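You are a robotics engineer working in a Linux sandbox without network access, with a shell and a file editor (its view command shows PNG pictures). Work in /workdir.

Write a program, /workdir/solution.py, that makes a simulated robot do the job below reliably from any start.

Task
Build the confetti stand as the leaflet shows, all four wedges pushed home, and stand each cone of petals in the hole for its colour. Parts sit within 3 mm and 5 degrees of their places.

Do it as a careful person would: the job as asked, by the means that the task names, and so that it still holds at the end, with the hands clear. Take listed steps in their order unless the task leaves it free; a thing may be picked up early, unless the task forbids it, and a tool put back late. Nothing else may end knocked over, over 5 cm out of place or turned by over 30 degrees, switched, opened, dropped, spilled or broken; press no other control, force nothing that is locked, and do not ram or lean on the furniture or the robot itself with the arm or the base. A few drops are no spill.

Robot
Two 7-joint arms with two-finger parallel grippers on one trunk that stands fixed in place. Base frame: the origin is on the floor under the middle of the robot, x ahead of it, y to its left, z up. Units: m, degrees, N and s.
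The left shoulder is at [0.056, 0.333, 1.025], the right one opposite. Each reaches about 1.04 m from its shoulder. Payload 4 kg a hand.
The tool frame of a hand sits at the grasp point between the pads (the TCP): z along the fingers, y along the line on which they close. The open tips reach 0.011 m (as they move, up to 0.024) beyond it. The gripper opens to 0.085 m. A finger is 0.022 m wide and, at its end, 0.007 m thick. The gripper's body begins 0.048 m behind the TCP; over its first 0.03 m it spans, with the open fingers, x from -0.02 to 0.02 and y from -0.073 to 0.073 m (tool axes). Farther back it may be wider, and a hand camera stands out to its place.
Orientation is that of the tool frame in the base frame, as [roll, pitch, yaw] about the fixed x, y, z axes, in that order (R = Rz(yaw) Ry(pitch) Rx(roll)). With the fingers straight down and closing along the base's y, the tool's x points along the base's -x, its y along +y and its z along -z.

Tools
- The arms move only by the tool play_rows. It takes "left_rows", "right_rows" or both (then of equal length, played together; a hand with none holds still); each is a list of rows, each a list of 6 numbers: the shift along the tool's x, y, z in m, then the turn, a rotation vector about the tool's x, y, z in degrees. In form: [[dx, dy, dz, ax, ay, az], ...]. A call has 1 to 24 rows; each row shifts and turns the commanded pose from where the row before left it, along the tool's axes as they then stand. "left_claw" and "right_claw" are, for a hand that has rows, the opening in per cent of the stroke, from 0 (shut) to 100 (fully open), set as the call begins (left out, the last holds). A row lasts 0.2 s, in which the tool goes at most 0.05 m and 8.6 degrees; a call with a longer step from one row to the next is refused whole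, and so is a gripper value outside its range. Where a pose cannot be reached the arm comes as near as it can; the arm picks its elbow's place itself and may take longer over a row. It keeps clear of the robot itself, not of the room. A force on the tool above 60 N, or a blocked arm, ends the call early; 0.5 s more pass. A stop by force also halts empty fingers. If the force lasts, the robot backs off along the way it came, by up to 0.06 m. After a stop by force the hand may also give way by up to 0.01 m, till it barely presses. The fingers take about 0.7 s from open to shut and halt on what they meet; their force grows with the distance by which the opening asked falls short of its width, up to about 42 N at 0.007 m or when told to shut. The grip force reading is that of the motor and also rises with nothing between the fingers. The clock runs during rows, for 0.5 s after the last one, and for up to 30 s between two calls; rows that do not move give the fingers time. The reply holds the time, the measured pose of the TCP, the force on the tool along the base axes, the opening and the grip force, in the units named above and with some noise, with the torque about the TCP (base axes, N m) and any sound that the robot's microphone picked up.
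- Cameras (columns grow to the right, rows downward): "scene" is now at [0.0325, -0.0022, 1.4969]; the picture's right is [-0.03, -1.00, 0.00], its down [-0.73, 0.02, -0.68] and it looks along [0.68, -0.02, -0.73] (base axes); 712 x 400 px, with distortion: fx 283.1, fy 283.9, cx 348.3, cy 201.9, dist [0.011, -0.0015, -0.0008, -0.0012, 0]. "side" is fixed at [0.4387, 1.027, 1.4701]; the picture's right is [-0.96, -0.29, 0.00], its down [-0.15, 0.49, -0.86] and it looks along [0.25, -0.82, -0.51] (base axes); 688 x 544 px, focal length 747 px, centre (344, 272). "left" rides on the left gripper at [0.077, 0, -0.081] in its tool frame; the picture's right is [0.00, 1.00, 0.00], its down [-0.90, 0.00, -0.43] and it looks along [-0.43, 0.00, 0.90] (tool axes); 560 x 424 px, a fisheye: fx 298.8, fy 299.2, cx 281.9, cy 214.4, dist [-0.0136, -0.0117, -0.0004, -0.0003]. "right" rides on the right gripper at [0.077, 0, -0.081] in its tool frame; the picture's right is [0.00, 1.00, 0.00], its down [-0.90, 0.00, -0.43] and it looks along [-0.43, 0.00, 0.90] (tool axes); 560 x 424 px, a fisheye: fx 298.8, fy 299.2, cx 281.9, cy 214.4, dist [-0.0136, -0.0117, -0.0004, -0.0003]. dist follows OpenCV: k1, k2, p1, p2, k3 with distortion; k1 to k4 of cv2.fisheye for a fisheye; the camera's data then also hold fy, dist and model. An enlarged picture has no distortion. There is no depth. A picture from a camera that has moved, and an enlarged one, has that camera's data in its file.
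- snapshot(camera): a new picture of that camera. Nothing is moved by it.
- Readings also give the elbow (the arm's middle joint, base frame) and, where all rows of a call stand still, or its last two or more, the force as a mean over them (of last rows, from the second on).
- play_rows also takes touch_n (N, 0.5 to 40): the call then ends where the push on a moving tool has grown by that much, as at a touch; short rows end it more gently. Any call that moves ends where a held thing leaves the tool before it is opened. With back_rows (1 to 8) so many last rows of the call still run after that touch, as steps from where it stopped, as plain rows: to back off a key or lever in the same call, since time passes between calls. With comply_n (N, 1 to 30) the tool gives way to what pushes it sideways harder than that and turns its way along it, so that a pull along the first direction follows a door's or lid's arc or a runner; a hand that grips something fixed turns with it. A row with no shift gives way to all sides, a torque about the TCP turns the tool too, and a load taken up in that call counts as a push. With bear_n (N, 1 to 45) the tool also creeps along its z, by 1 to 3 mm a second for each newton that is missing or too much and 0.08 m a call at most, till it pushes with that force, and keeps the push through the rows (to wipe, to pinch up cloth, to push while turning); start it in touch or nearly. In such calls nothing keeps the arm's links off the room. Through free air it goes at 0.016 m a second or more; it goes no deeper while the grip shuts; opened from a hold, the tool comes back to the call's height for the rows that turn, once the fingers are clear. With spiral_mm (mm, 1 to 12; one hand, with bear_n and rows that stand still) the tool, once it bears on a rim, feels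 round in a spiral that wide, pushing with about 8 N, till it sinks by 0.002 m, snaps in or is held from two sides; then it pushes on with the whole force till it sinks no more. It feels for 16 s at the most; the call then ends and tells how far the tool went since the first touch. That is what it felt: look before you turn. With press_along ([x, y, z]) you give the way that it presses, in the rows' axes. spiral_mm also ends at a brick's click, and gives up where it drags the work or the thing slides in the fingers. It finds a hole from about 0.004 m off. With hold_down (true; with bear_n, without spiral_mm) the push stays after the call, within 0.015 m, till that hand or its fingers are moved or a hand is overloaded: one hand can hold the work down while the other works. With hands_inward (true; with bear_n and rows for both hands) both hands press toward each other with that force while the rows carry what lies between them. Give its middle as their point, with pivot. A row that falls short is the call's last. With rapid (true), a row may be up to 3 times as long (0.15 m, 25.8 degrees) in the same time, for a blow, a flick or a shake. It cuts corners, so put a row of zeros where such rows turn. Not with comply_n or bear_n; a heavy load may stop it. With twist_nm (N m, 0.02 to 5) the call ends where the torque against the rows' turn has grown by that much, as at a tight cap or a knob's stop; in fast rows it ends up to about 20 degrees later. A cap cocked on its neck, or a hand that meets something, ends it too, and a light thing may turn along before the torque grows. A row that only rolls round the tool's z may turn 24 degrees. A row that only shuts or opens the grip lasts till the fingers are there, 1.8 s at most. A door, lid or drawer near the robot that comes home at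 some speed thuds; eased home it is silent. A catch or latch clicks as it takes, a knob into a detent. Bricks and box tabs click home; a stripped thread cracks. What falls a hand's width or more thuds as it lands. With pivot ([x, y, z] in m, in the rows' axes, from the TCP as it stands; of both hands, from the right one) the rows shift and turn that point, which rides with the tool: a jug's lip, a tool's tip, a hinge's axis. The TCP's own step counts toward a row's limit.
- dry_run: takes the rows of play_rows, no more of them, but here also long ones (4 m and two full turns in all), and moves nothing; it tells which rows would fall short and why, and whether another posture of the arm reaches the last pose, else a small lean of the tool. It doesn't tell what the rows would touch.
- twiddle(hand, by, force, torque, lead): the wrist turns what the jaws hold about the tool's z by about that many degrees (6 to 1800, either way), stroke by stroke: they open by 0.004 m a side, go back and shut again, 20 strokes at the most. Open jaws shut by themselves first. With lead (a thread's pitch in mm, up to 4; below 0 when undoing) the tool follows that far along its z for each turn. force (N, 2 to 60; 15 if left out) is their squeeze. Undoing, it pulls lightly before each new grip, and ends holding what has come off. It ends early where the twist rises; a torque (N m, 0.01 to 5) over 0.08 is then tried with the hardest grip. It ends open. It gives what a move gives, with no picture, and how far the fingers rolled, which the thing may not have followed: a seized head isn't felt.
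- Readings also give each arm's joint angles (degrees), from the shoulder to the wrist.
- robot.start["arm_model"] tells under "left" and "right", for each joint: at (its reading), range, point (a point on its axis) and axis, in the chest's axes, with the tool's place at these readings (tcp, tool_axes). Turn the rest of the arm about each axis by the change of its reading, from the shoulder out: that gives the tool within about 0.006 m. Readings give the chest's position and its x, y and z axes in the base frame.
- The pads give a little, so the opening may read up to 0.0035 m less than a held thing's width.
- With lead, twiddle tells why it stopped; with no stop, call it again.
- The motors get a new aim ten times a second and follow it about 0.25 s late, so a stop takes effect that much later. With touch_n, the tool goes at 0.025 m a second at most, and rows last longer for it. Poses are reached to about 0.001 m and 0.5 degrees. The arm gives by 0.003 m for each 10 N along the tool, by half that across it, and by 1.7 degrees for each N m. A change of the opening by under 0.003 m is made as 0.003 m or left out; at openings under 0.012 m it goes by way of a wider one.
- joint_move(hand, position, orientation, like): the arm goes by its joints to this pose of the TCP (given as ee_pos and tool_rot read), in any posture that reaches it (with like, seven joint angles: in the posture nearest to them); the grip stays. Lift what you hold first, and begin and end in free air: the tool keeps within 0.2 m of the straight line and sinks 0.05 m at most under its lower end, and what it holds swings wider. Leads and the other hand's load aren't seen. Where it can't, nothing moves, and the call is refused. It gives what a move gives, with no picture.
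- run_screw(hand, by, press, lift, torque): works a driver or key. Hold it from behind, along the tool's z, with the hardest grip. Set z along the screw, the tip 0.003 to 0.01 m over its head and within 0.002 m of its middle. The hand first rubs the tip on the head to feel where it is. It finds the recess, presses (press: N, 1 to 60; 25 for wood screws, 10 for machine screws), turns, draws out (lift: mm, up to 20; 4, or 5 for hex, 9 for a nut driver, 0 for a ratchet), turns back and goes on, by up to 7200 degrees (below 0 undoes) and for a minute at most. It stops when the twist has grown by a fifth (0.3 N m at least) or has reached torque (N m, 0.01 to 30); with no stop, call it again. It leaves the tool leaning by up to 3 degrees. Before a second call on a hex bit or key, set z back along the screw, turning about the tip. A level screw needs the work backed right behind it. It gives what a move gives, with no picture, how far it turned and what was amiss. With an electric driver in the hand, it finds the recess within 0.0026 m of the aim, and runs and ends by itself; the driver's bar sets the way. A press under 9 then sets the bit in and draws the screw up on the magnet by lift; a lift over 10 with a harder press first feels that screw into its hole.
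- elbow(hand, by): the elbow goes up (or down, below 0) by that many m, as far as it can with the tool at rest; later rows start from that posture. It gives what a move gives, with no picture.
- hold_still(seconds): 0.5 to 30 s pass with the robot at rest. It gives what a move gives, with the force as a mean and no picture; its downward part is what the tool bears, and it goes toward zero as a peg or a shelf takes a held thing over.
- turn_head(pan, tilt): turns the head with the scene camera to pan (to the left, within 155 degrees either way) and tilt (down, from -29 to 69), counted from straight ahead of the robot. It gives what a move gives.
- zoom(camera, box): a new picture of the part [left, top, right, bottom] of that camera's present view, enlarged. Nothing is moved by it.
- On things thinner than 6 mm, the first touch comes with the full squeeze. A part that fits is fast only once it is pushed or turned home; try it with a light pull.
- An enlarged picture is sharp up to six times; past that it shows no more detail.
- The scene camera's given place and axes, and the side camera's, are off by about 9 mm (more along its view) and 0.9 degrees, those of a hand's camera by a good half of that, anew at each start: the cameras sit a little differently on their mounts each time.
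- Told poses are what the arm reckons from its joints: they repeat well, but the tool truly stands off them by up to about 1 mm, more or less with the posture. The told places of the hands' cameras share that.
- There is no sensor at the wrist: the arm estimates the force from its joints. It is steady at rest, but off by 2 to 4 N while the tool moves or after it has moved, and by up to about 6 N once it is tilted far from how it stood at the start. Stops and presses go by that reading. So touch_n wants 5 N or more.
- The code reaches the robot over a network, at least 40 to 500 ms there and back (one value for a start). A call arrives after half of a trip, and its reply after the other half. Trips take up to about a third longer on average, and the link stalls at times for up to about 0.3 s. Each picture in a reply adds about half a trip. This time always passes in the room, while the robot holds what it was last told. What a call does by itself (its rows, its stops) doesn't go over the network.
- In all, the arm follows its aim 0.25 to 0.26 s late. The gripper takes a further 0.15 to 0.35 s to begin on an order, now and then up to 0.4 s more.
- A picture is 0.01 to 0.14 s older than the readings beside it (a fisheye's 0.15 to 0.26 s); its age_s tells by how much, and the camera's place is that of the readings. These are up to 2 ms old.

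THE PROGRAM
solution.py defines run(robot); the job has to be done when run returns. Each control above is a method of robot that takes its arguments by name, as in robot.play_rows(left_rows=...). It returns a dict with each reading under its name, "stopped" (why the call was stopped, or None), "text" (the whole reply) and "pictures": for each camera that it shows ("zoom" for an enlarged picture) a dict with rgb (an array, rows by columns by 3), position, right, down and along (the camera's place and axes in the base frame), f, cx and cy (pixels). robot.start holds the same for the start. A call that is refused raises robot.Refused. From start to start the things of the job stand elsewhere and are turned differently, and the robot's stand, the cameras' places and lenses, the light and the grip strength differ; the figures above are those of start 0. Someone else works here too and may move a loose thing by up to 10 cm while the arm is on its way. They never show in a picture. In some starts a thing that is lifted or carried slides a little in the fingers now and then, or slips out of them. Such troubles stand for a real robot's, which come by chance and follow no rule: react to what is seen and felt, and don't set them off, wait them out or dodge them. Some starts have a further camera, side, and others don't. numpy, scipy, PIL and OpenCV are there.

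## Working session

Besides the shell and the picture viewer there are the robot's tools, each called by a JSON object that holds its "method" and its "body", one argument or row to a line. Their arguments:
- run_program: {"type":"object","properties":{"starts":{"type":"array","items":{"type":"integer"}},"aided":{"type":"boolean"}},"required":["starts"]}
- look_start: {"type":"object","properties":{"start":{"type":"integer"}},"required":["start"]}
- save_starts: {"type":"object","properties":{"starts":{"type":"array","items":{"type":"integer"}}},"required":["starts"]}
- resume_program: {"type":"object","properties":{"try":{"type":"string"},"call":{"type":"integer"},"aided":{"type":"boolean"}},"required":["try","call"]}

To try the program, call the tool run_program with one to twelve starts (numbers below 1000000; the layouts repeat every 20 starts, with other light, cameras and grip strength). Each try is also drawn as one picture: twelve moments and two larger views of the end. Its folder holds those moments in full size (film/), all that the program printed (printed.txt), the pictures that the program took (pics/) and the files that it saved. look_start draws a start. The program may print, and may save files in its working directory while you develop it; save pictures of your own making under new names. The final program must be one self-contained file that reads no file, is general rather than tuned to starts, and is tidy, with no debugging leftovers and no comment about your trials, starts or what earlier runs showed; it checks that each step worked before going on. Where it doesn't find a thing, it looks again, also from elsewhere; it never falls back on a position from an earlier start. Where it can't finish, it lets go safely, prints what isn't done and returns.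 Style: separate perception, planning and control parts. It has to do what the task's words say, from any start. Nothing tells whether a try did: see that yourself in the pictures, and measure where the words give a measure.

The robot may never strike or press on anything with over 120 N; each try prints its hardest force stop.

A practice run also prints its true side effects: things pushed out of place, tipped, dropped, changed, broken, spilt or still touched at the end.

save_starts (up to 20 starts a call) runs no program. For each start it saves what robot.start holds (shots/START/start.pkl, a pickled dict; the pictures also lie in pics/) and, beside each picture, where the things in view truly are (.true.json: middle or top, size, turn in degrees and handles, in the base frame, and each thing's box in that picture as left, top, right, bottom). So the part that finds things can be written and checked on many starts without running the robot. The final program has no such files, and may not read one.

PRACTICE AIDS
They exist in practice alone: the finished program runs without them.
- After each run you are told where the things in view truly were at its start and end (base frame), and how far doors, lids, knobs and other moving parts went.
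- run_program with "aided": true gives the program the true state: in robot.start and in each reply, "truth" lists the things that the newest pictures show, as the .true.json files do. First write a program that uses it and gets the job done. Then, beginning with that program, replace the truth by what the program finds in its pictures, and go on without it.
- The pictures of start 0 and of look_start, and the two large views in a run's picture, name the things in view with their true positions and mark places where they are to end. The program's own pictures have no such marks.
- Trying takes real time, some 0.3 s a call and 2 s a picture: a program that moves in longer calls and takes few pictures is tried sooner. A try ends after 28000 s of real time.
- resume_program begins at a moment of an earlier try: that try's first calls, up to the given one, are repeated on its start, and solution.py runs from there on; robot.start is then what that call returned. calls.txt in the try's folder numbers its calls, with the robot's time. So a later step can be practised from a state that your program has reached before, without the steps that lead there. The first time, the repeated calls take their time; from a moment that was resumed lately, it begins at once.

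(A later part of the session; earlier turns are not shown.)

```bash
cd /workdir/dev; cat p4_control.py p5_bench.py
```

```text
# ======================================================================================
# Control
# ======================================================================================

STROKE = 0.085


class Mishap(Exception):
    """A step did not go as planned."""


class Arm:
    """One arm's latest readings, and what it holds."""

    def __init__(self, name, start):
        self.name, self.chain = name, Chain(start, name)
        self.offset = np.eye(4)                      # from the told pose to the one that the pictures show
        self.held, self.way, self.grip = None, None, None   # a thing, the Grip that took it, its pose in the tool frame
        self.read(start)
        self.aim = self.told

    def read(self, reply):
        reading = {key[len(self.name) + 1:]: value for key, value in reply.items() if key.startswith(self.name)}
        self.told = pose(Rotation.from_euler("xyz", reading["tool_rot"], degrees=True).as_matrix(), reading["ee_pos"])
        self.q, self.gap = np.radians(reading["joint angles"]), reading["finger_gap"]
        self.force = np.array(reading["ft_force"])
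        self.set_offset(self.offset)

    def set_offset(self, offset):
        self.offset, self.T = offset, offset @ self.told
        if self.held is not None:
            self.held.T = self.T @ self.grip

    def hold(self, thing, way):
        self.held, self.way, self.grip = thing, way, inverse(self.T) @ thing.T

    def let_go(self):
        self.held, self.way, self.grip = None, None, None

    def spheres(self):
        return np.vstack([placed(self.T, hand_spheres(self.gap)), self.chain.spheres(self.q)])


class Machine:
    """Moves the arms and takes pictures."""

    def __init__(self, robot, things):
        self.robot = robot
        self.left, self.right = self.arms = [Arm(name, robot.start) for name in ("left", "right")]
        self.planner = Planner(self.arms, things)
        self.lenses = {name: robot.start["pictures"][name] for name in ("scene", "left", "right")}
        self.mounts = {name: np.eye(4) for name in self.lenses}

    def _read(self, reply):
        for arm in self.arms:
            arm.read(reply)
        for arm in self.arms:
            told = f"({arm.name} hand): the held thing left" in (reply["stopped"] or "")
            if arm.held is not None and (told or arm.gap < 0.0015):
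                thing, arm.aim = arm.held, arm.told
                thing.lost_at, thing.T = thing.middle, thing.origin
                arm.let_go()
                raise Mishap(f"the {thing.name} slipped out of the fingers")
        return reply["stopped"]

    def play(self, arm, poses, rest=0, opening=None, **options):
        """Plays one row for each pose, then some that stand still. Returns why it was stopped, or None."""
        aims = [arm.aim] + [inverse(arm.offset) @ T for T in poses]
        aims += aims[-1:] * rest
        steps = [inverse(a) @ b for a, b in zip(aims, aims[1:])]
        rows = [[*step[:3, 3].tolist(), *np.degrees(rotvec(step[:3, :3])).tolist()] for step in steps]
        if opening is not None:
            options[arm.name + "_claw"] = float(np.clip(100 * opening / STROKE, 0, 100))
        stopped = None
        for part in np.array_split(rows, -(-len(rows) // 24)):
            stopped = stopped or self._read(self.robot.play_rows(**{arm.name + "_rows": part.tolist()}, **options))
        distance, angle = apart(aims[-1], arm.told)
        arm.aim = arm.told if stopped or distance > 0.9 * MM or angle > 0.45 else aims[-1]
        return stopped

    def line(self, arm, goal, step=0.02, **options):
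        """A straight move that may be stopped."""
        return self.play(arm, stride(arm.offset @ arm.aim, goal, step, min(7.0, 300 * step)), **options)

    def go(self, arm, goal, step=0.02, **options):
        """A straight move that has to arrive."""
        self._arrive(arm, goal, self.line(arm, goal, step, **options))

    def feel(self, arm, goal, step, force=10):
        """A straight move that ends early where the tool is stopped twice in the same place. Returns whether it was."""
        for _ in range(4):
            before = arm.T
            if not self.line(arm, goal, step, rest=1, touch_n=force):
                return False
            if apart(before, arm.T)[0] < 1.5 * MM:
                break
        return True

    def _arrive(self, arm, goal, stopped):
        def short(distance, angle):
            return apart(arm.T, goal)[0] > distance or apart(arm.T, goal)[1] > angle

        if not stopped and short(3 * MM, 1.5) and not short(0.04, 20):
            stopped = self.line(arm, goal, 0.01, rest=2)
        if stopped or short(5 * MM, 2.5):
            raise Mishap(f"the {arm.name} arm did not get there: {stopped or 'it fell short'}")

    def reach(self, arm, goal, rest=0, opening=None):
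        """Goes to the goal through free air. Returns False, without moving, if there is no way."""
        poses = self.planner.route(arm, goal, 0.044 if arm.held is None else 0.032, opening or arm.gap)
        if poses is not None:
            far = apart(arm.T, goal)[0] > 0.15
            self._arrive(arm, goal, self.play(arm, poses, rest, opening))
            if far:
                arm.set_offset(np.eye(4))
        return poses is not None

    def travel(self, arm, goal, rest=0, opening=None):
        """Goes to the goal through free air, with the other arm sent home if it is in the way."""
        if self.reach(arm, goal, rest, opening):
            return
        other = self.planner.other(arm)
        if other.held is not None or self.at_home(other) or not self.reach(other, HOME[other.name]) \
                or not self.reach(arm, goal, rest, opening):
            raise Mishap(f"no free way for the {arm.name} arm")

    def at_home(self, arm):
        distance, angle = apart(arm.T, HOME[arm.name])
        return distance < 0.01 and angle < 5

    def withdraw(self, arm):
        """Takes an empty hand back along its fingers, out of whatever it was doing."""
        if not self.at_home(arm):
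            if arm.gap < 0.004:
                self.fingers(arm, 0.014)
            if self.planner.room(arm, [arm.T], [arm.q], arm.gap)[0] < 0.03:
                self.line(arm, arm.T @ shift(z=-0.06), 0.015)

    def stand_by(self, arm):
        """Takes a hand with its load toward its home without turning it, as far as there is a way."""
        for share in (0.8, 0.5):
            if self.reach(arm, pose(arm.T[:3, :3], blend(arm.T, HOME[arm.name], share)[:3, 3])):
                return

    def home(self, arm):
        """Parks the arm, and brings its joints back to their usual posture if they have drifted."""
        goal = HOME[arm.name]
        if not self.at_home(arm):
            self.travel(arm, goal)
        usual = arm.chain.posture(goal)
        if np.abs(arm.q - usual).max() > np.radians(25):
            try:
                self._read(self.robot.joint_move(
                    hand=arm.name, position=goal[:3, 3].tolist(), like=np.degrees(usual).tolist(),
                    orientation=Rotation.from_matrix(goal[:3, :3]).as_euler("xyz", degrees=True).tolist()))
                arm.aim = arm.told
            except self.robot.Refused:
                pass

    def unwind(self, arm):
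        """Lifts the hand and rolls its last joint to the middle of its range."""
        self.go(arm, shift(z=max(0, HOME[arm.name][2, 3] - arm.T[2, 3])) @ arm.T, 0.04)
        axis = arm.chain.forward(arm.q)[2][6]
        roll = -np.degrees(arm.q[6]) * np.sign(axis @ arm.T[:3, 2])
        start = arm.offset @ arm.aim
        self.play(arm, [start @ pose(rot_z(angle)) for angle in np.linspace(0, roll, 11)[1:]])

    def fingers(self, arm, opening):
        return self.play(arm, [], rest=1, opening=opening)

    def face(self, pan, tilt):
        self._read(self.robot.turn_head(pan=pan, tilt=tilt))
        self.lenses["scene"] = self.robot.snapshot(camera="scene")["pictures"]["scene"]

    def eye(self, camera):
        """The pose of a camera."""
        if camera == "scene":
            return camera_pose(self.lenses["scene"]) @ self.mounts[camera]
        return getattr(self, camera).told @ HAND_CAMERA @ self.mounts[camera]

    def zoom(self, camera, points, margin=0.01):
        """An enlarged view of the points, or None if the camera doesn't have them in sight."""
        lens = self.lenses[camera]
        size = np.array(lens["rgb"].shape[1::-1])
        local = apply(inverse(self.eye(camera)), np.reshape(points, (-1, 3)))
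        off_axis = np.arctan2(np.linalg.norm(local[:, :2], axis=1), local[:, 2])
        spread = off_axis if lens.get("model") == "fisheye" else np.tan(np.minimum(off_axis, 1.3))
        pixels = lens["f"] * spread[:, None] * unit(local[:, :2]) + (lens["cx"], lens["cy"])
        slack = lens["f"] * margin / np.linalg.norm(local, axis=1).mean()
        low, high = np.maximum(pixels.min(0) - slack, 0), np.minimum(pixels.max(0) + slack, size)
        if np.any(high - low < 4):
            return None
        half = np.minimum(np.maximum((high - low) / 2, size / 14), size / 2)
        middle = np.clip((low + high) / 2, half, size - half)
        reply = self.robot.zoom(camera=camera, box=np.r_[np.ceil(middle - half), np.floor(middle + half)].tolist())
        offset = np.eye(4) if camera == "scene" else getattr(self, camera).offset
        return View(camera, reply["pictures"]["zoom"], offset, self.mounts[camera],
                    np.vstack([arm.spheres() for arm in self.arms]))


# ======================================================================================
# Keeping track of the things
# ======================================================================================

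SLIDING_IN_HAND = (4, 0.5, 4, 0.7, 4, 0.7)           # spreads for Freedom
FIRM_IN_HAND = (0.3, 0.15, 0.3, 0.15, 0.3, 0.15)
IN_PLACE = (0.5, 0.4, 0.2, 0.25, 0.1, 0.2)
NEAR, WIDE = (2, 1.3, 0.8), (5, 3, 1.5, 0.8)         # how far (mm) the rounds of a fit look for edges
SEEN = 0.45                                          # the share of its edges by which a thing counts as seen


def around(point, half):
    return np.asarray(point) + half * np.vstack([np.eye(3), -np.eye(3)])


def surroundings(things, margin):
    """Points that span the things with a level margin."""
    corners = np.vstack([thing.corners for thing in things])
    return np.vstack([corners + (x, y, 0) for x in (-margin, margin) for y in (-margin, margin)])


class Bench:
    """Where the things are, in groups that stand together, and the looks that keep this up to date."""

    def __init__(self, robot):
        self.things, self.groups = [], []
        self.machine = Machine(robot, self.things)

    def add(self, group):
        self.things += group
        self.groups.append(group)
        return group

    def named(self, name):
        return [thing for thing in self.things if thing.name == name]

    def group_of(self, thing):
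        return next(group for group in self.groups if thing in group)

    def regroup(self, thing, carrier=None):
        """From now on the thing stands with the carrier, or alone."""
        self.group_of(thing).remove(thing)
        self.groups[:] = [group for group in self.groups if group]
        if carrier is None:
            self.groups.append([thing])
        else:
            self.group_of(carrier).append(thing)

    def others(self, things):
        return [thing for thing in self.things if thing not in things and not thing.lost]

    def present(self, thing):
        """The thing's group without those that are lost."""
        return [other for other in self.group_of(thing) if not other.lost]

    def views(self, cameras, *regions):
        views = [self.machine.zoom(camera, region) for camera in cameras for region in regions]
        return [view for view in views if view is not None]

    def hover(self, target, distance, downs=(80, 65, 50)):
        """Brings the camera of a free hand to where it sees the target. Returns a list with that camera, or without."""
        machine = self.machine
        for arm in machine.arms[::1 if target[1] > 0 else -1]:
            choices = [(heading, down, distance) for down in downs for heading in (0, -35, 35, -70, 70)]
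            T = None if arm.held else machine.planner.viewpoint(arm, target, choices)
            if T is not None and machine.reach(arm, T, rest=3):
                return [arm.name]
        return []

    def find_kit(self):
        """Finds the carriers with their parts and calibrates the cameras on two of them."""
        machine, table = self.machine, self.machine.zoom("scene", TABLE_AREA)
        groups = {}
        for name, (shape, height, heading, parts) in KIT.items():
            level = flat(0, 0, TABLE + height, heading)
            group = [Thing(name, shape, level)] + [Thing(part, form, level @ place) for part, form, place in parts]
            for turn in (45, 180):
                if locate([table], group, TABLE_SPOTS, 0.16, turn, 0.008, spread=(20, 20, 8, 0.8, 0.8, 5)) > SEEN:
                    break
            else:
                raise Mishap(f"the {name} is not to be seen")
            T = group[0].T
            move_all(group, flat(T[0, 3], T[1, 3], level[2, 3], yaw_of(T)) @ inverse(T))
            groups[name] = group
        self.things.clear()
        self.groups.clear()
        for group in groups.values():
            self.add(group)

        pair = [groups["carrier"], groups["base"]]
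        region = np.vstack([thing.corners for group in pair for thing in group])
        views = [machine.zoom("scene", region)]
        for arm, sign in ((machine.right, 1), (machine.left, -1)):
            for heading, down, roll in ((70, 62, 0), (30, 88, 0), (-15, 72, 0)):
                machine.travel(arm, looking(region.mean(0), sign * heading, down, 0.36, sign * roll), rest=3)
                views += self.views([arm.name], region)
            machine.home(arm)
        mounts, share = calibrate(views, pair, self.things)
        if share < 0.6:
            raise Mishap("the cameras' pictures don't agree")
        machine.mounts.update(mounts)
        for group in self.groups:
            if group not in pair and not self.refind(group, 0.03, 6):
                raise Mishap(f"the {group[0].name} is not where it was")

    def find_wedges(self, count):
        """Finds the wedges that lie on the table; those that don't show count as lost."""
        spots = wedge_spots(self.machine.zoom("scene", TABLE_AREA), self.things)[:count + 4]
        for _ in range(count):
            wedge = Thing("wedge", WEDGE, shift(z=TABLE))
            wedge.lost_at = np.array([0.6, -0.28, TABLE])
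            while spots and wedge.lost:
                spot = spots.pop(0)
                if locate(self.views(["scene"], around(spot, 0.03)), [wedge], [spot], 0.012, 180, 0.002,
                          self.others([])) > 0.7:
                    wedge.lost_at = None
            self.add([wedge])

    def refind(self, group, span, turn, cameras=("scene",)):
        """Looks for a group of things near where it was, and returns whether it is seen."""
        known, before = [thing for thing in group if not thing.lost], [thing.T for thing in group]
        views = self.views(cameras, surroundings(known, span))
        staying = overall(adjust(views, known, [sliding(known, ON_TABLE)], self.others(known), NEAR)), known[0].T
        for view in views:
            view.explain(self.others(group))
        tolerance = np.clip(known[0].shape.radius / 15, 0.0025, 0.006)
        moved = locate(views, known, [known[0].middle], span, turn, tolerance, self.others(known)) - 0.02, known[0].T
        share, T = max(staying, moved, key=lambda fit: fit[0])
        move = T @ inverse(before[group.index(known[0])]) if share > SEEN else np.eye(4)
        for thing, frame in zip(group, before):
            thing.T = move @ frame
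        return share > SEEN

    def review(self):
        """Looks over all that no hand holds, follows what has been moved, and seeks what is lost."""
        held = [arm.held for arm in self.machine.arms]
        for group in [group for group in self.groups if group[0] not in held and not group[0].lost]:
            first = group[0]
            if first.name in RESTS:
                share, count = self.measure(self.views(["scene"], surroundings(group, 0.02)), group)[first]
                first.lost_at = first.middle if count > 100 and share < SEEN else None
            elif not self.refind(group, 0.12, 45) and len(group) > 1:
                self.refind(group, 0.12, 45, ["scene", *self.hover(first.middle, 0.4)])
        for thing in [thing for thing in self.things if thing.lost]:
            before = thing.T
            if not (self.seek_wedge(thing) if thing.name == "wedge" else self.seek(thing)):
                thing.T = before
                continue
            thing.lost_at = None
            if apart(before, thing.T)[0] > 2 * MM or apart(before, thing.T)[1] > 3:
                self.regroup(thing)

    def seek(self, thing):
        """Looks for a plate or a cone in all the ways it may have come to lie, from the head and from above."""
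        scenery, radius = self.others([thing]), thing.shape.radius
        spot = (thing.lost_at + thing.middle) / 2
        region = around(spot, radius + 0.12)
        region[:, 2] = np.clip(region[:, 2], TABLE, TABLE + 0.2)
        views = self.views(["scene"], region)
        cameras = self.hover(np.r_[spot[:2], TABLE + 0.04], 0.42)
        views += self.views(cameras, region)
        for view in views:
            view.explain(scenery)
        standing, tolerance = thing.T, min(0.006, radius / 18)
        if locate_fallen(views, thing, [standing], thing.middle, 0.02, 10, tolerance / 2, scenery, ANYHOW) < 0.6:
            lying = [flat(0, 0, TABLE + rise, yaw_of(standing)) @ thing.shape.resting(up)
                     for up in RESTS[thing.name] for rise in (0.002, 0.016)]
            if locate_fallen(views, thing, [standing, *lying], spot, 0.14, 180, tolerance, scenery, ANYHOW) < SEEN:
                return False
        views = self.views(["scene", *cameras], surroundings([thing], 0.01))
        adjust(views, [thing], [sliding([thing], ANYHOW)], scenery, NEAR)
        return thing.name != "sign" or face_sign(views[::-1], thing, scenery)

    def seek_wedge(self, wedge):
        """Looks for a wedge by its colour, from the head and then from above, and checks how it lies from close by."""
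        scenery, last = self.others([wedge]), wedge.T

        def lying(views, spot):
            starts = [shift(z=spot[2] - 0.007) @ WEDGE.resting(up) for up in RESTS["wedge"]]
            return locate_fallen(views, wedge, [*starts, last], spot, 0.012, 180, 0.002, scenery, ON_TABLE)

        for place in [None, wedge.lost_at[:2], *TABLE_SPOTS]:
            cameras = ["scene"] if place is None else self.hover(np.r_[place, TABLE], 0.4)
            for view in self.views(cameras, TABLE_AREA if place is None else around(np.r_[place, TABLE], 0.22)):
                for spot in wedge_spots(view, scenery)[:4]:
                    region = around(spot, 0.03)
                    views = self.views(["scene"], region)
                    views += self.views(self.hover(spot, 0.22), region)
                    share, level = lying(views, spot), wedge.T
                    askew = overall(adjust(views, [wedge], [sliding([wedge], ANYHOW)], scenery, WIDE))
                    if askew < share + 0.08:
                        wedge.T = level
                    if max(share, askew) > 0.55:
                        return True
        return False

    def measure(self, views, things, hand=None, free=(), slid=False):
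        """Fits the things to the views, and with them where each hand truly is and how it holds its part.

        Free things may have left their group a little; with slid, a held part is also sought all over the pads.
        """
        arms = [arm for arm in self.machine.arms
                if arm is hand or arm.held in things or any(view.camera == arm.name for view in views)]
        tools = {arm: Thing("tool", None, arm.T) for arm in arms}
        before = {item: item.T for item in [*views, *self.things, *tools.values()]}
        starts = [(NEAR, {}), (WIDE, {})]
        for arm in arms:
            if slid and arm.held in things:
                part, pads = arm.held, arm.T @ pose(rot_x(90))
                move = search(views, [part], pads, min(0.02, part.shape.radius / 3), 20, 0.002, self.others([part]))[0][1]
                starts.append((NEAR, {part: move @ part.T}))
        fits = []
        for reaches, changes in starts:
            for item, T in {**before, **changes}.items():
                item.T = T
            support = adjust(views, things, self._freedoms(views, things, tools, free, slid), self.others([]), reaches)
            score = sum(count * (share - 0.4) for share, count in support.values())
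            fits.append((score - 12 * len(fits), support, {item: item.T for item in before}))
        _, support, after = max(fits, key=lambda fit: fit[0])
        for item, T in after.items():
            item.T = T
        for arm, tool in tools.items():
            if arm.held in things:
                arm.grip = inverse(tool.T) @ arm.held.T
            arm.set_offset(tool.T @ inverse(arm.told))
        return support

    def _freedoms(self, views, things, tools, free, slid):
        freedoms = [Freedom([thing], (2, 2, 2, 1, 1, 1)) for thing in free]
        for arm, tool in tools.items():
            held = [arm.held] if arm.held in things else []
            riders = [view for view in views if view.camera == arm.name] + held
            freedoms.append(Freedom(held, SLIDING_IN_HAND if slid else FIRM_IN_HAND, tool))
            freedoms.append(Freedom([tool, *riders], ARM_ERROR, tool))
            freedoms[-1].moved = inverse(arm.told) @ tool.T
        for group in self.groups:
            if any(thing in things for thing in group) and all(arm.held not in group for arm in tools):
                freedoms.append(sliding(group, (4, 4, 0.1, 0, 0, 2 if len(group) > 1 else 5)))
                freedoms += [Freedom([thing], IN_PLACE) for thing in group[1:] if thing in things]
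        return freedoms
```

```bash
cd /workdir/dev; cat p6_job.py
```

```text
# ======================================================================================
# Handling parts
# ======================================================================================

ENDS = {"left": 1, "right": -1}


def misplacement(thing, seat):
    """How far the thing's furthest corner is from where it belongs, along each axis of the seat."""
    return np.abs(apply(inverse(seat) @ thing.T, thing.shape.corners) - thing.shape.corners).max(0)


def lose(thing, how):
    thing.lost_at = thing.middle
    return Mishap(f"the {thing.name} {how}")


class Hands:
    """Takes, passes, steers and puts down parts, each checked by sight and touch."""

    def __init__(self, bench):
        self.bench, self.machine, self.planner = bench, bench.machine, bench.machine.planner

    def holder(self):
        return next((arm for arm in self.machine.arms if arm.held is not None), None)

    def watch(self, arm, target):
        """Brings the other hand's camera to where it sees the target from the side; returns the cameras to use."""
        other = self.planner.other(arm)
        sign = -ENDS[other.name]
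        choices = [(sign * heading, down, distance, sign * roll) for distance in (0.26, 0.34, 0.42)
                   for down in (30, 45, 60) for heading in (80, 60, 95) for roll in (45, 20)]
        T = self.planner.viewpoint(other, target, choices, [self.machine.eye("scene")[:3, 3]])
        if T is not None and self.machine.reach(other, T, rest=2):
            return ["scene", arm.name, other.name]
        self.machine.home(other)
        return ["scene", arm.name]

    def take(self, arm, part, grip, lift=0.032):
        bench, machine = self.bench, self.machine
        machine.home(self.planner.other(arm))
        machine.travel(arm, grip.at(part.T, 1), rest=3, opening=grip.opening)
        region = np.vstack([part.corners, around(part.middle, 0.025)])
        if bench.measure(bench.views(["scene", arm.name], region), bench.present(part), arm)[part][0] < SEEN:
            raise lose(part, "is not where it was")
        machine.go(arm, grip.at(part.T, 0.6))
        try:
            self.close_on(arm, part, grip)
        except Mishap:
            part.lost_at = part.middle
            raise
        bench.regroup(part)
        part.origin = part.T
        machine.go(arm, shift(z=lift) @ arm.T, 0.008)

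    def close_on(self, arm, part, grip):
        machine = self.machine
        machine.feel(arm, grip.at(part.T), 0.005)
        if apart(arm.T, grip.at(part.T))[0] > 0.003:
            raise Mishap(f"the fingers met something on the way to the {part.name}")
        machine.fingers(arm, grip.squeeze)
        if abs(arm.gap - grip.width) > (0.0035 if grip.squeeze == 0 else 0.002):
            machine.fingers(arm, grip.opening)
            raise Mishap(f"the fingers did not close on the {part.name}")
        part.T = shift(*arm.T[:3, 1] * (arm.T[:3, 1] @ (arm.T - grip.at(part.T))[:3, 3])) @ part.T
        arm.hold(part, grip)

    def release(self, arm, opening=None):
        part, grip = arm.held, arm.way
        arm.let_go()
        self.machine.fingers(arm, opening or grip.opening)
        self.machine.go(arm, shift(*part.T[:3, :3] @ grip.way_out) @ arm.T, 0.012)

    def check_load(self, arm, views, things=(), slid=True):
        """Measures how the arm holds its part, and where the things are that the part is to meet."""
        part = arm.held
        support = self.bench.measure(views, [part, *things], slid=slid)
        if support.pop(part)[0] < SEEN:
            raise Mishap(f"the {part.name} is not in the hand as it was")
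        if things and overall(support) < SEEN:
            raise Mishap("the stand is not where it was")

    def fetch(self, parts, uses, seat, spares=(), lift=0.032):
        """Gets one of the parts into a hand with one of the uses (arm, grip), if need be by way of the other hand."""
        if self.holder() is None:
            choice = self.planner.pick(parts, uses, seat) or self.planner.pick_to_pass(parts, uses, spares)
            if choice is None:
                raise Mishap("the hands can't get at the part" if parts else "the part is not to be seen")
            arm, grip, part, part.T = choice
            self.take(arm, part, grip, lift)
        arm = self.holder()
        if spares and (arm, arm.way) not in uses:
            self.hand_over(arm, uses)
        return self.holder()

    def hand_over(self, giver, uses):
        bench, machine, part, taker = self.bench, self.machine, giver.held, self.planner.other(giver)
        machine.home(taker)
        for taking, turn, meeting in itertools.islice(self.planner.meetings(giver, giver.way, part, uses), 6):
            if machine.reach(giver, meeting @ inverse(giver.grip @ turn), rest=2):
                break
        else:
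            raise Mishap(f"the hands can't meet over the {part.name}")
        part.T = part.T @ turn
        giver.hold(part, giver.way.turned(inverse(turn)))
        self.check_load(giver, bench.views(["scene", giver.name], surroundings([part], 0.02)))
        machine.go(giver, meeting @ inverse(giver.grip))
        machine.travel(taker, taking.at(part.T, 1), rest=3, opening=taking.opening)
        self.check_load(giver, bench.views(["scene", "left", "right"], part.corners))
        machine.go(taker, taking.at(part.T, 0.6))
        self.close_on(taker, part, taking)
        self.release(giver)
        machine.home(giver)

    def line_up(self, arm, goal, cameras, spots, size, things, tolerance):
        """Steers the held part to goal() by sight till it is within the tolerance (mm) along each axis.

        The cameras look at the spots of the part, both where they are and where they are to be.
        """
        part = arm.held
        for attempt in range(5):
            regions = [np.vstack([around(apply(T, spot), size) for T in (part.T, goal())]) for spot in spots]
            self.check_load(arm, self.bench.views(cameras, *regions), things, slid=attempt == 0)
            if np.all(misplacement(part, goal()) < np.array(tolerance) * MM):
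                return
            self.machine.go(arm, goal() @ inverse(arm.grip), 0.006, rest=2)

    def lower(self, arm, seat, stand):
        """Lowers the held plate into its seat, and returns the cameras that see it there."""
        machine, part = self.machine, arm.held
        handling = HANDLING[part.name]

        def over(height, aside=0.0):
            return shift(z=handling.depth + height) @ seat() @ shift(y=aside)

        machine.travel(arm, over(0.032) @ inverse(arm.grip), rest=2)
        cameras = self.watch(arm, apply(over(0.008), handling.joints[0 if arm.name == "left" else -1]))
        for aside in (0, 0.7 * MM, -0.7 * MM):
            self.line_up(arm, lambda: over(0.004), cameras, handling.joints, 0.045, stand, handling.tolerance)
            machine.go(arm, over(0.002, aside) @ inverse(arm.grip), 0.003)
            machine.feel(arm, over(-handling.depth - 0.001, aside) @ inverse(arm.grip), 0.003)
            if part.T[2, 3] - seat()[2, 3] < 0.0035:
                return cameras
            machine.go(arm, shift(z=over(0.010)[2, 3] - part.T[2, 3]) @ arm.T, 0.005, rest=2)
        raise Mishap(f"the {part.name} did not go in")

    def set_down(self, arm, spot):
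        """Lays the held part down at that pose."""
        part = arm.held
        self.machine.travel(arm, shift(z=0.1 if part.name == "cone" else 0.025) @ spot @ inverse(arm.grip))
        self.machine.feel(arm, shift(z=0.0015) @ spot @ inverse(arm.grip), 0.004, 8)
        self.release(arm)
        part.T = spot

    def put_back(self, arm):
        """Lays the held part where it came from; where the hand can't, it lowers it till it rests on something."""
        part, carrier = arm.held, self.bench.named("carrier")[0]
        if self.planner.fit(arm, arm.way, part, part.origin) > -MM:
            return self.set_down(arm, part.origin)
        self.machine.reach(arm, shift(*(carrier.middle - part.middle)[:2]) @ arm.T)
        self.machine.feel(arm, shift(z=TABLE - part.corners[:, 2].min()) @ arm.T, 0.005, 8)
        self.release(arm)
        part.lost_at = part.middle

    def wedge_for(self, arm, grip, wedges):
        """One of the wedges that the arm can take with that grip. If there is none, one is laid out for it."""
        def handy(part, T, up):
            if up == UPRIGHT:
                return self.planner.fit(arm, grip, part, T)
            return max(self.planner.fit(self.machine.right, tipper, part, T) for tipper in wedge_grips_to_tip(up)[1])

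        for _ in range(5):
            wedges = sorted((part for part in wedges if part.up in RESTS["wedge"]),
                            key=lambda part: RESTS["wedge"].index(part.up))
            eases = [handy(part, part.T, UPRIGHT) if part.up == UPRIGHT else -1 for part in wedges]
            if max(eases, default=0) > 1.5 * MM:
                return wedges[np.argmax(eases)]
            move = next(filter(None, (self._wedge_move(part, wedges, handy) for part in wedges)), None)
            if move is None:
                break
            mover, part, taking, putting, spot = move
            self.take(mover, part, taking)
            mover.way = putting
            self.set_down(mover, spot)
        raise Mishap("the hands can't get at a wedge" if wedges else "no wedge is to be seen")

    def _wedge_move(self, part, wedges, handy):
        """An arm, grips and a spot on the empty carrier that leave the wedge nearer to upright, or handier."""
        planner, carrier = self.planner, self.bench.named("carrier")[0]
        others = [wedge.middle for wedge in wedges if wedge is not part]
        spots = [carrier.T @ shift(0.015, y, 0.006) for y in (-0.02, 0.05, -0.07)]
        spot = next((T for T in spots if all(np.linalg.norm(T[:3, 3] - other) > 0.06 for other in others)), spots[0])
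        ways = [wedge_grips_to_tip(part.up)] * (part.up != UPRIGHT) + [(part.up, list(wedge_grips_from_above(part.up)))]
        for up, grips in ways:
            lying = [spot @ pose(rot_z(yaw)) @ WEDGE.resting(up) for yaw in range(0, 360, 30)]
            lying = [(ease, T) for T in lying if (ease := handy(part, T, up)) > 0]
            for arm in self.machine.arms[::-1]:
                moves = []
                for grip in grips:
                    if (taking := planner.fit(arm, grip, part, part.T)) > 0:
                        putting = grip.leaving(35 * np.array(up))
                        moves += [(taking + ease + laying, (arm, part, grip, putting, T)) for ease, T in lying
                                  if (laying := planner.fit(arm, putting, part, shift(z=0.003) @ T)) > 0]
                if moves:
                    return max(moves, key=lambda move: move[0])[1]
        return None


# ======================================================================================
# The job
# ======================================================================================

class Job:
    """The steps of the leaflet, one after the other."""
    ATTEMPTS = 7
    STEPS = {"finding the kit": ("survey",),
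             **{f"the {end} side": ("side", end) for end in ENDS},
             "the front rail": ("rail",),
             **{f"the {tier} shelf": ("shelf", tier) for tier in ("upper", "lower")},
             **{f"the {tier} {end} wedge": ("wedge", tier, end)
                for end in ("right", "left") for tier in ("upper", "lower")},
             "the sign": ("sign",),
             **{f"cone {k + 1} from the right on the {tier} shelf": ("cone", tier, y)
                for tier in ("upper", "lower") for k, y in enumerate(HOLES[::-1])}}

    def __init__(self, robot):
        self.bench = Bench(robot)
        self.hands, self.machine, self.planner = Hands(self.bench), self.bench.machine, self.bench.machine.planner
        self.troubles = (Mishap, robot.Refused)
        self.pattern, self.colours = {}, {}          # the colour for each hole, and of each cone
        self.done = {}                               # for each step that is done, its part
        self.attempt = 0

    def run(self):
        for _ in range(2):
            if not all(self.step(title) for title in self.missing()) or self.inspect():
                break
        self.finish()
        print("Not done: " + ", ".join(self.missing()) if self.missing() else "The stand is built and filled.")

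    def missing(self):
        return [title for title, step in self.STEPS.items() if step not in self.done]

    def step(self, title):
        """Tries a step till it is done, with a fresh look after each mishap. Returns whether it is."""
        step = self.STEPS[title]
        for self.attempt in range(self.ATTEMPTS):
            try:
                if self.attempt:
                    self.recover()
                self.done[step] = getattr(self, step[0])(*step[1:])
                return True
            except self.troubles as trouble:
                print(f"{title}: {trouble}")
        return False

    def recover(self):
        machine, holder = self.machine, self.hands.holder()
        free = [arm for arm in machine.arms if arm is not holder]
        for arm in free:
            machine.withdraw(arm)
        for arm in free:
            machine.home(arm)
        if holder is not None and holder.held.name in ("wedge", "cone"):
            self.hands.put_back(holder)
            machine.home(holder)
        elif holder is not None:
            machine.stand_by(holder)
        if ("survey",) in self.done:
            self.bench.review()

    def finish(self):
        """Lets go of what is still held and takes both hands away."""
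        for arm in self.machine.arms * 2:
            try:
                if arm.held is not None:
                    self.hands.put_back(arm)
                self.machine.withdraw(arm)
                self.machine.home(arm)
            except self.troubles as trouble:
                print(f"leaving: {trouble}")

    # ---- looking round ----

    def survey(self):
        """Finds everything and reads the colours. Returns the base."""
        bench, machine = self.bench, self.machine
        bench.add([Thing("unseen", Shape([box((-300, 300), (-600, 600), (0, 220))], spacing=200), shift(0.8, 0, TABLE))])
        for arm in machine.arms:
            if not self.attempt:
                machine.unwind(arm)
        for arm in machine.arms:
            machine.home(arm)
        machine.face(*((0, 43), (3, 47), (-3, 40))[self.attempt % 3])
        bench.find_kit()
        bench.find_wedges(4)
        sign, leaflet, cones = bench.named("sign")[0], bench.named("leaflet")[0], bench.named("cone")
        face_sign(bench.views(["scene"], sign.corners), sign, bench.others([sign]))

        def read(cameras_for):
            for view in bench.views(cameras_for(leaflet.middle, (35, 50)), leaflet.corners):
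                adjust([view], [leaflet], [Freedom([leaflet], (5, 5, 2, 0.3, 0.3, 2))], bench.things)
                self.pattern = read_leaflet(view, leaflet, bench.others([leaflet]))
            for view in bench.views(cameras_for(cones[4].T[:3, 3], (80, 65)), surroundings(cones, 0)):
                self.colours = read_cones(view, cones)
            return self.pattern and self.colours and sorted(self.pattern.values()) == sorted(self.colours.values())

        if not read(lambda *_: ["scene"]) and not read(lambda target, downs: bench.hover(target, 0.38, downs)):
            raise Mishap("the cones' colours don't match the leaflet's")
        return bench.named("base")[0]

    def inspect(self):
        """Looks over the finished stand. A cone that is out of its hole is to be done again."""
        try:
            for arm in self.machine.arms:
                self.machine.home(arm)
        except self.troubles:
            return True
        stand = self.stand()
        support = self.bench.measure(self.bench.views(["scene"], surroundings(stand, 0.01)), stand)
        for step, part in list(self.done.items()):
            if step[0] == "cone" and support[part][0] < 0.3 and support[part][1] > 40:
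                del self.done[step]
                part.lost_at = part.middle
        return not self.missing()

    def stand(self):
        return self.bench.present(self.done["survey", ])

    def loose(self, name):
        return [thing for thing in self.bench.named(name) if thing not in self.done.values() and not thing.lost]

    def between_sides(self, x, z):
        """The level pose midway between the same spot (mm) of both sides."""
        left, right = (apply(self.done["side", end].T, np.array([x, 0, z]) * MM) for end in ENDS)
        return flat(*(left + right) / 2, np.degrees(np.arctan2(right[0] - left[0], left[1] - right[1])))

    def settle(self, part, seat, cameras):
        """Checks that a part that has been let go sits in its seat, from now on with the stand. Returns the part."""
        part.T = seat
        self.bench.regroup(part, self.done["survey", ])
        views = self.bench.views(cameras, np.vstack([part.corners, around(part.middle, 0.03)]))
        share = self.bench.measure(views, self.stand(), free=[part])[part][0]
        off = apart(part.T, seat)[0] if part.name == "cone" else misplacement(part, seat).max()
        if share < SEEN or off > 0.003:
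            raise lose(part, "does not sit in its place")
        return part

    # ---- the plates ----

    def plate(self, name, seat, order):
        handling = HANDLING[name]
        uses = [(getattr(self.machine, hand), grip) for hand, grip in handling.uses]
        arm = self.hands.fetch(sorted(self.loose(name), key=order), uses, seat(), handling.spares)
        part, cameras = arm.held, self.hands.lower(arm, seat, self.stand())
        self.hands.release(arm)
        return self.settle(part, seat(), cameras)

    def side(self, end):
        base = self.done["survey", ]
        return self.plate("side", lambda: base.T @ shift(y=ENDS[end] * SPAN * MM), lambda side: -side.middle[1])

    def rail(self):
        return self.plate("rail", lambda: self.between_sides(RAIL_NOTCH[0], RAIL_NOTCH[1] - BOARD_NOTCH_DEPTH), id)

    def shelf(self, tier):
        x, shoulder = TIERS[tier]
        return self.plate("shelf", lambda: shift(z=(SHELF_THICKNESS - TAB_HEIGHT) * MM)
                          @ self.between_sides(x, shoulder + TAB_HEIGHT), lambda shelf: shelf.middle[0])

    def sign(self):
        return self.plate("sign", lambda: self.between_sides(SIGN_NOTCH[0], SIGN_NOTCH[1] - BOARD_NOTCH_DEPTH), id)

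    # ---- the wedges ----

    def wedge(self, tier, end):
        arm, side = getattr(self.machine, end), self.done["side", end]
        (x, shoulder), heading = TIERS[tier], 0 if end == "right" else 180

        def seat():
            return side.T @ flat(x * MM, ENDS[end] * 4.5 * MM, (shoulder + SHELF_THICKNESS) * MM, heading)

        def started(wedge):
            inside = inverse(seat()) @ wedge.T
            return np.all(np.abs(inside[:3, 3] - (0, -0.007, 0)) < (0.003, 0.011, 0.003)) and apart(inside, np.eye(4))[1] < 25

        part = next(filter(started, self.loose("wedge")), None)
        lean = next((lean for lean in (25, 35)
                     if self.planner.fit(arm, wedge_grip(heading, lean), part, shift(z=0.02) @ seat()) > 3 * MM), 45)
        cameras = ["scene", end]
        if part is None:
            grip = wedge_grip(heading, lean)
            part = self.hands.wedge_for(arm, grip, self.loose("wedge"))
            self.hands.take(arm, part, grip)
            cameras = self.start_wedge(arm, seat, [side, self.done["shelf", tier]])
        self.pinch_wedge(arm, part, seat(), wedge_grip(heading, lean, y=-1.4, width=21, opening=58))
        return self.settle(part, seat(), cameras)

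    def start_wedge(self, arm, seat, things):
        """Puts the tip of the held wedge into its hole and lets go. Returns the cameras that see it there."""
        hands, machine, part = self.hands, self.machine, arm.held
        machine.travel(arm, seat() @ shift(0, -0.028, 0.014) @ inverse(arm.grip), rest=2)
        cameras = hands.watch(arm, seat()[:3, 3])
        for _ in range(3):
            hands.line_up(arm, lambda: seat() @ shift(0, -0.021, 0.0015), cameras, [(0, 0.009, 0.004)], 0.032, things,
                          (0.9, 1.5, 1.2))
            machine.feel(arm, seat() @ shift(0, -0.0145, 0.001) @ inverse(arm.grip), 0.002, 8)
            if (inverse(seat()) @ part.T)[1, 3] > -0.0165:
                hands.release(arm, 0.016)
                return cameras
            machine.go(arm, seat() @ shift(0, -0.026, 0.005) @ inverse(arm.grip), 0.004, rest=2)
        raise Mishap("the wedge did not go into its hole")

    def pinch_wedge(self, arm, part, seat, pinch):
        """Pushes a wedge home by closing the fingers on its head and on the far side of the tab."""
        machine = self.machine
        machine.travel(arm, pinch.at(seat, 1), opening=pinch.opening)
        machine.feel(arm, pinch.at(seat), 0.005)
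        if apart(arm.T, pinch.at(seat))[0] > 0.003:
            raise lose(part, "is in the way of the fingers")
        for opening in (0.048, 0.040, 0.032, 0.026, 0):
            machine.fingers(arm, opening)
        machine.play(arm, [], rest=3)
        gap = arm.gap
        machine.fingers(arm, max(0.032, gap + 0.008))
        machine.go(arm, pinch.at(seat, 1), 0.012)
        if abs(gap - pinch.width) > 0.0012:
            raise lose(part, "did not go home")

    # ---- the cones ----

    def cone(self, tier, y):
        machine, arm, shelf = self.machine, self.machine.left, self.done["shelf", tier]

        def seat():
            return shelf.T @ shift(0, y * MM, CONE_PROUD * MM)

        cones = [cone for cone in self.loose("cone") if self.colours[cone] == self.pattern[tier, y]]
        seated = next((cone for cone in cones if apart(cone.T, seat())[0] < 0.004), None)
        if seated is not None:
            return self.settle(seated, seat(), ["scene"])
        uses = []
        for lean in (40, 30, 50, 60):
            grips = [cone_grip(heading, lean) for heading in (-40, -30, -50, -20, -60)]
            eases = [self.planner.ease(arm, [grip.at(seat(), out) for out in (2.2, 1.4, 0.7, 0.3, 0)], 0.047)
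                     for grip in grips]
            uses.append((max(eases).round(4), grips[np.argmax(np.round(eases, 4))]))
        uses = [(arm, grip) for ease, grip in sorted(uses, key=lambda use: -use[0]) if ease > -2 * MM]
        part = self.hands.fetch(cones, uses, seat(), lift=0.10).held
        machine.travel(arm, shift(z=0.10) @ seat() @ inverse(arm.grip), rest=2)
        region = np.vstack([part.corners, around(seat()[:3, 3], 0.04)])
        self.hands.check_load(arm, self.bench.views(["scene", "left"], region), [shelf])
        machine.go(arm, shift(z=0.09) @ seat() @ inverse(arm.grip))
        machine.go(arm, shift(z=0.001) @ seat() @ inverse(arm.grip), 0.008)
        self.hands.release(arm, 0.047)
        return self.settle(part, seat(), ["scene", "left"])


def run(robot):
    Job(robot).run()
```

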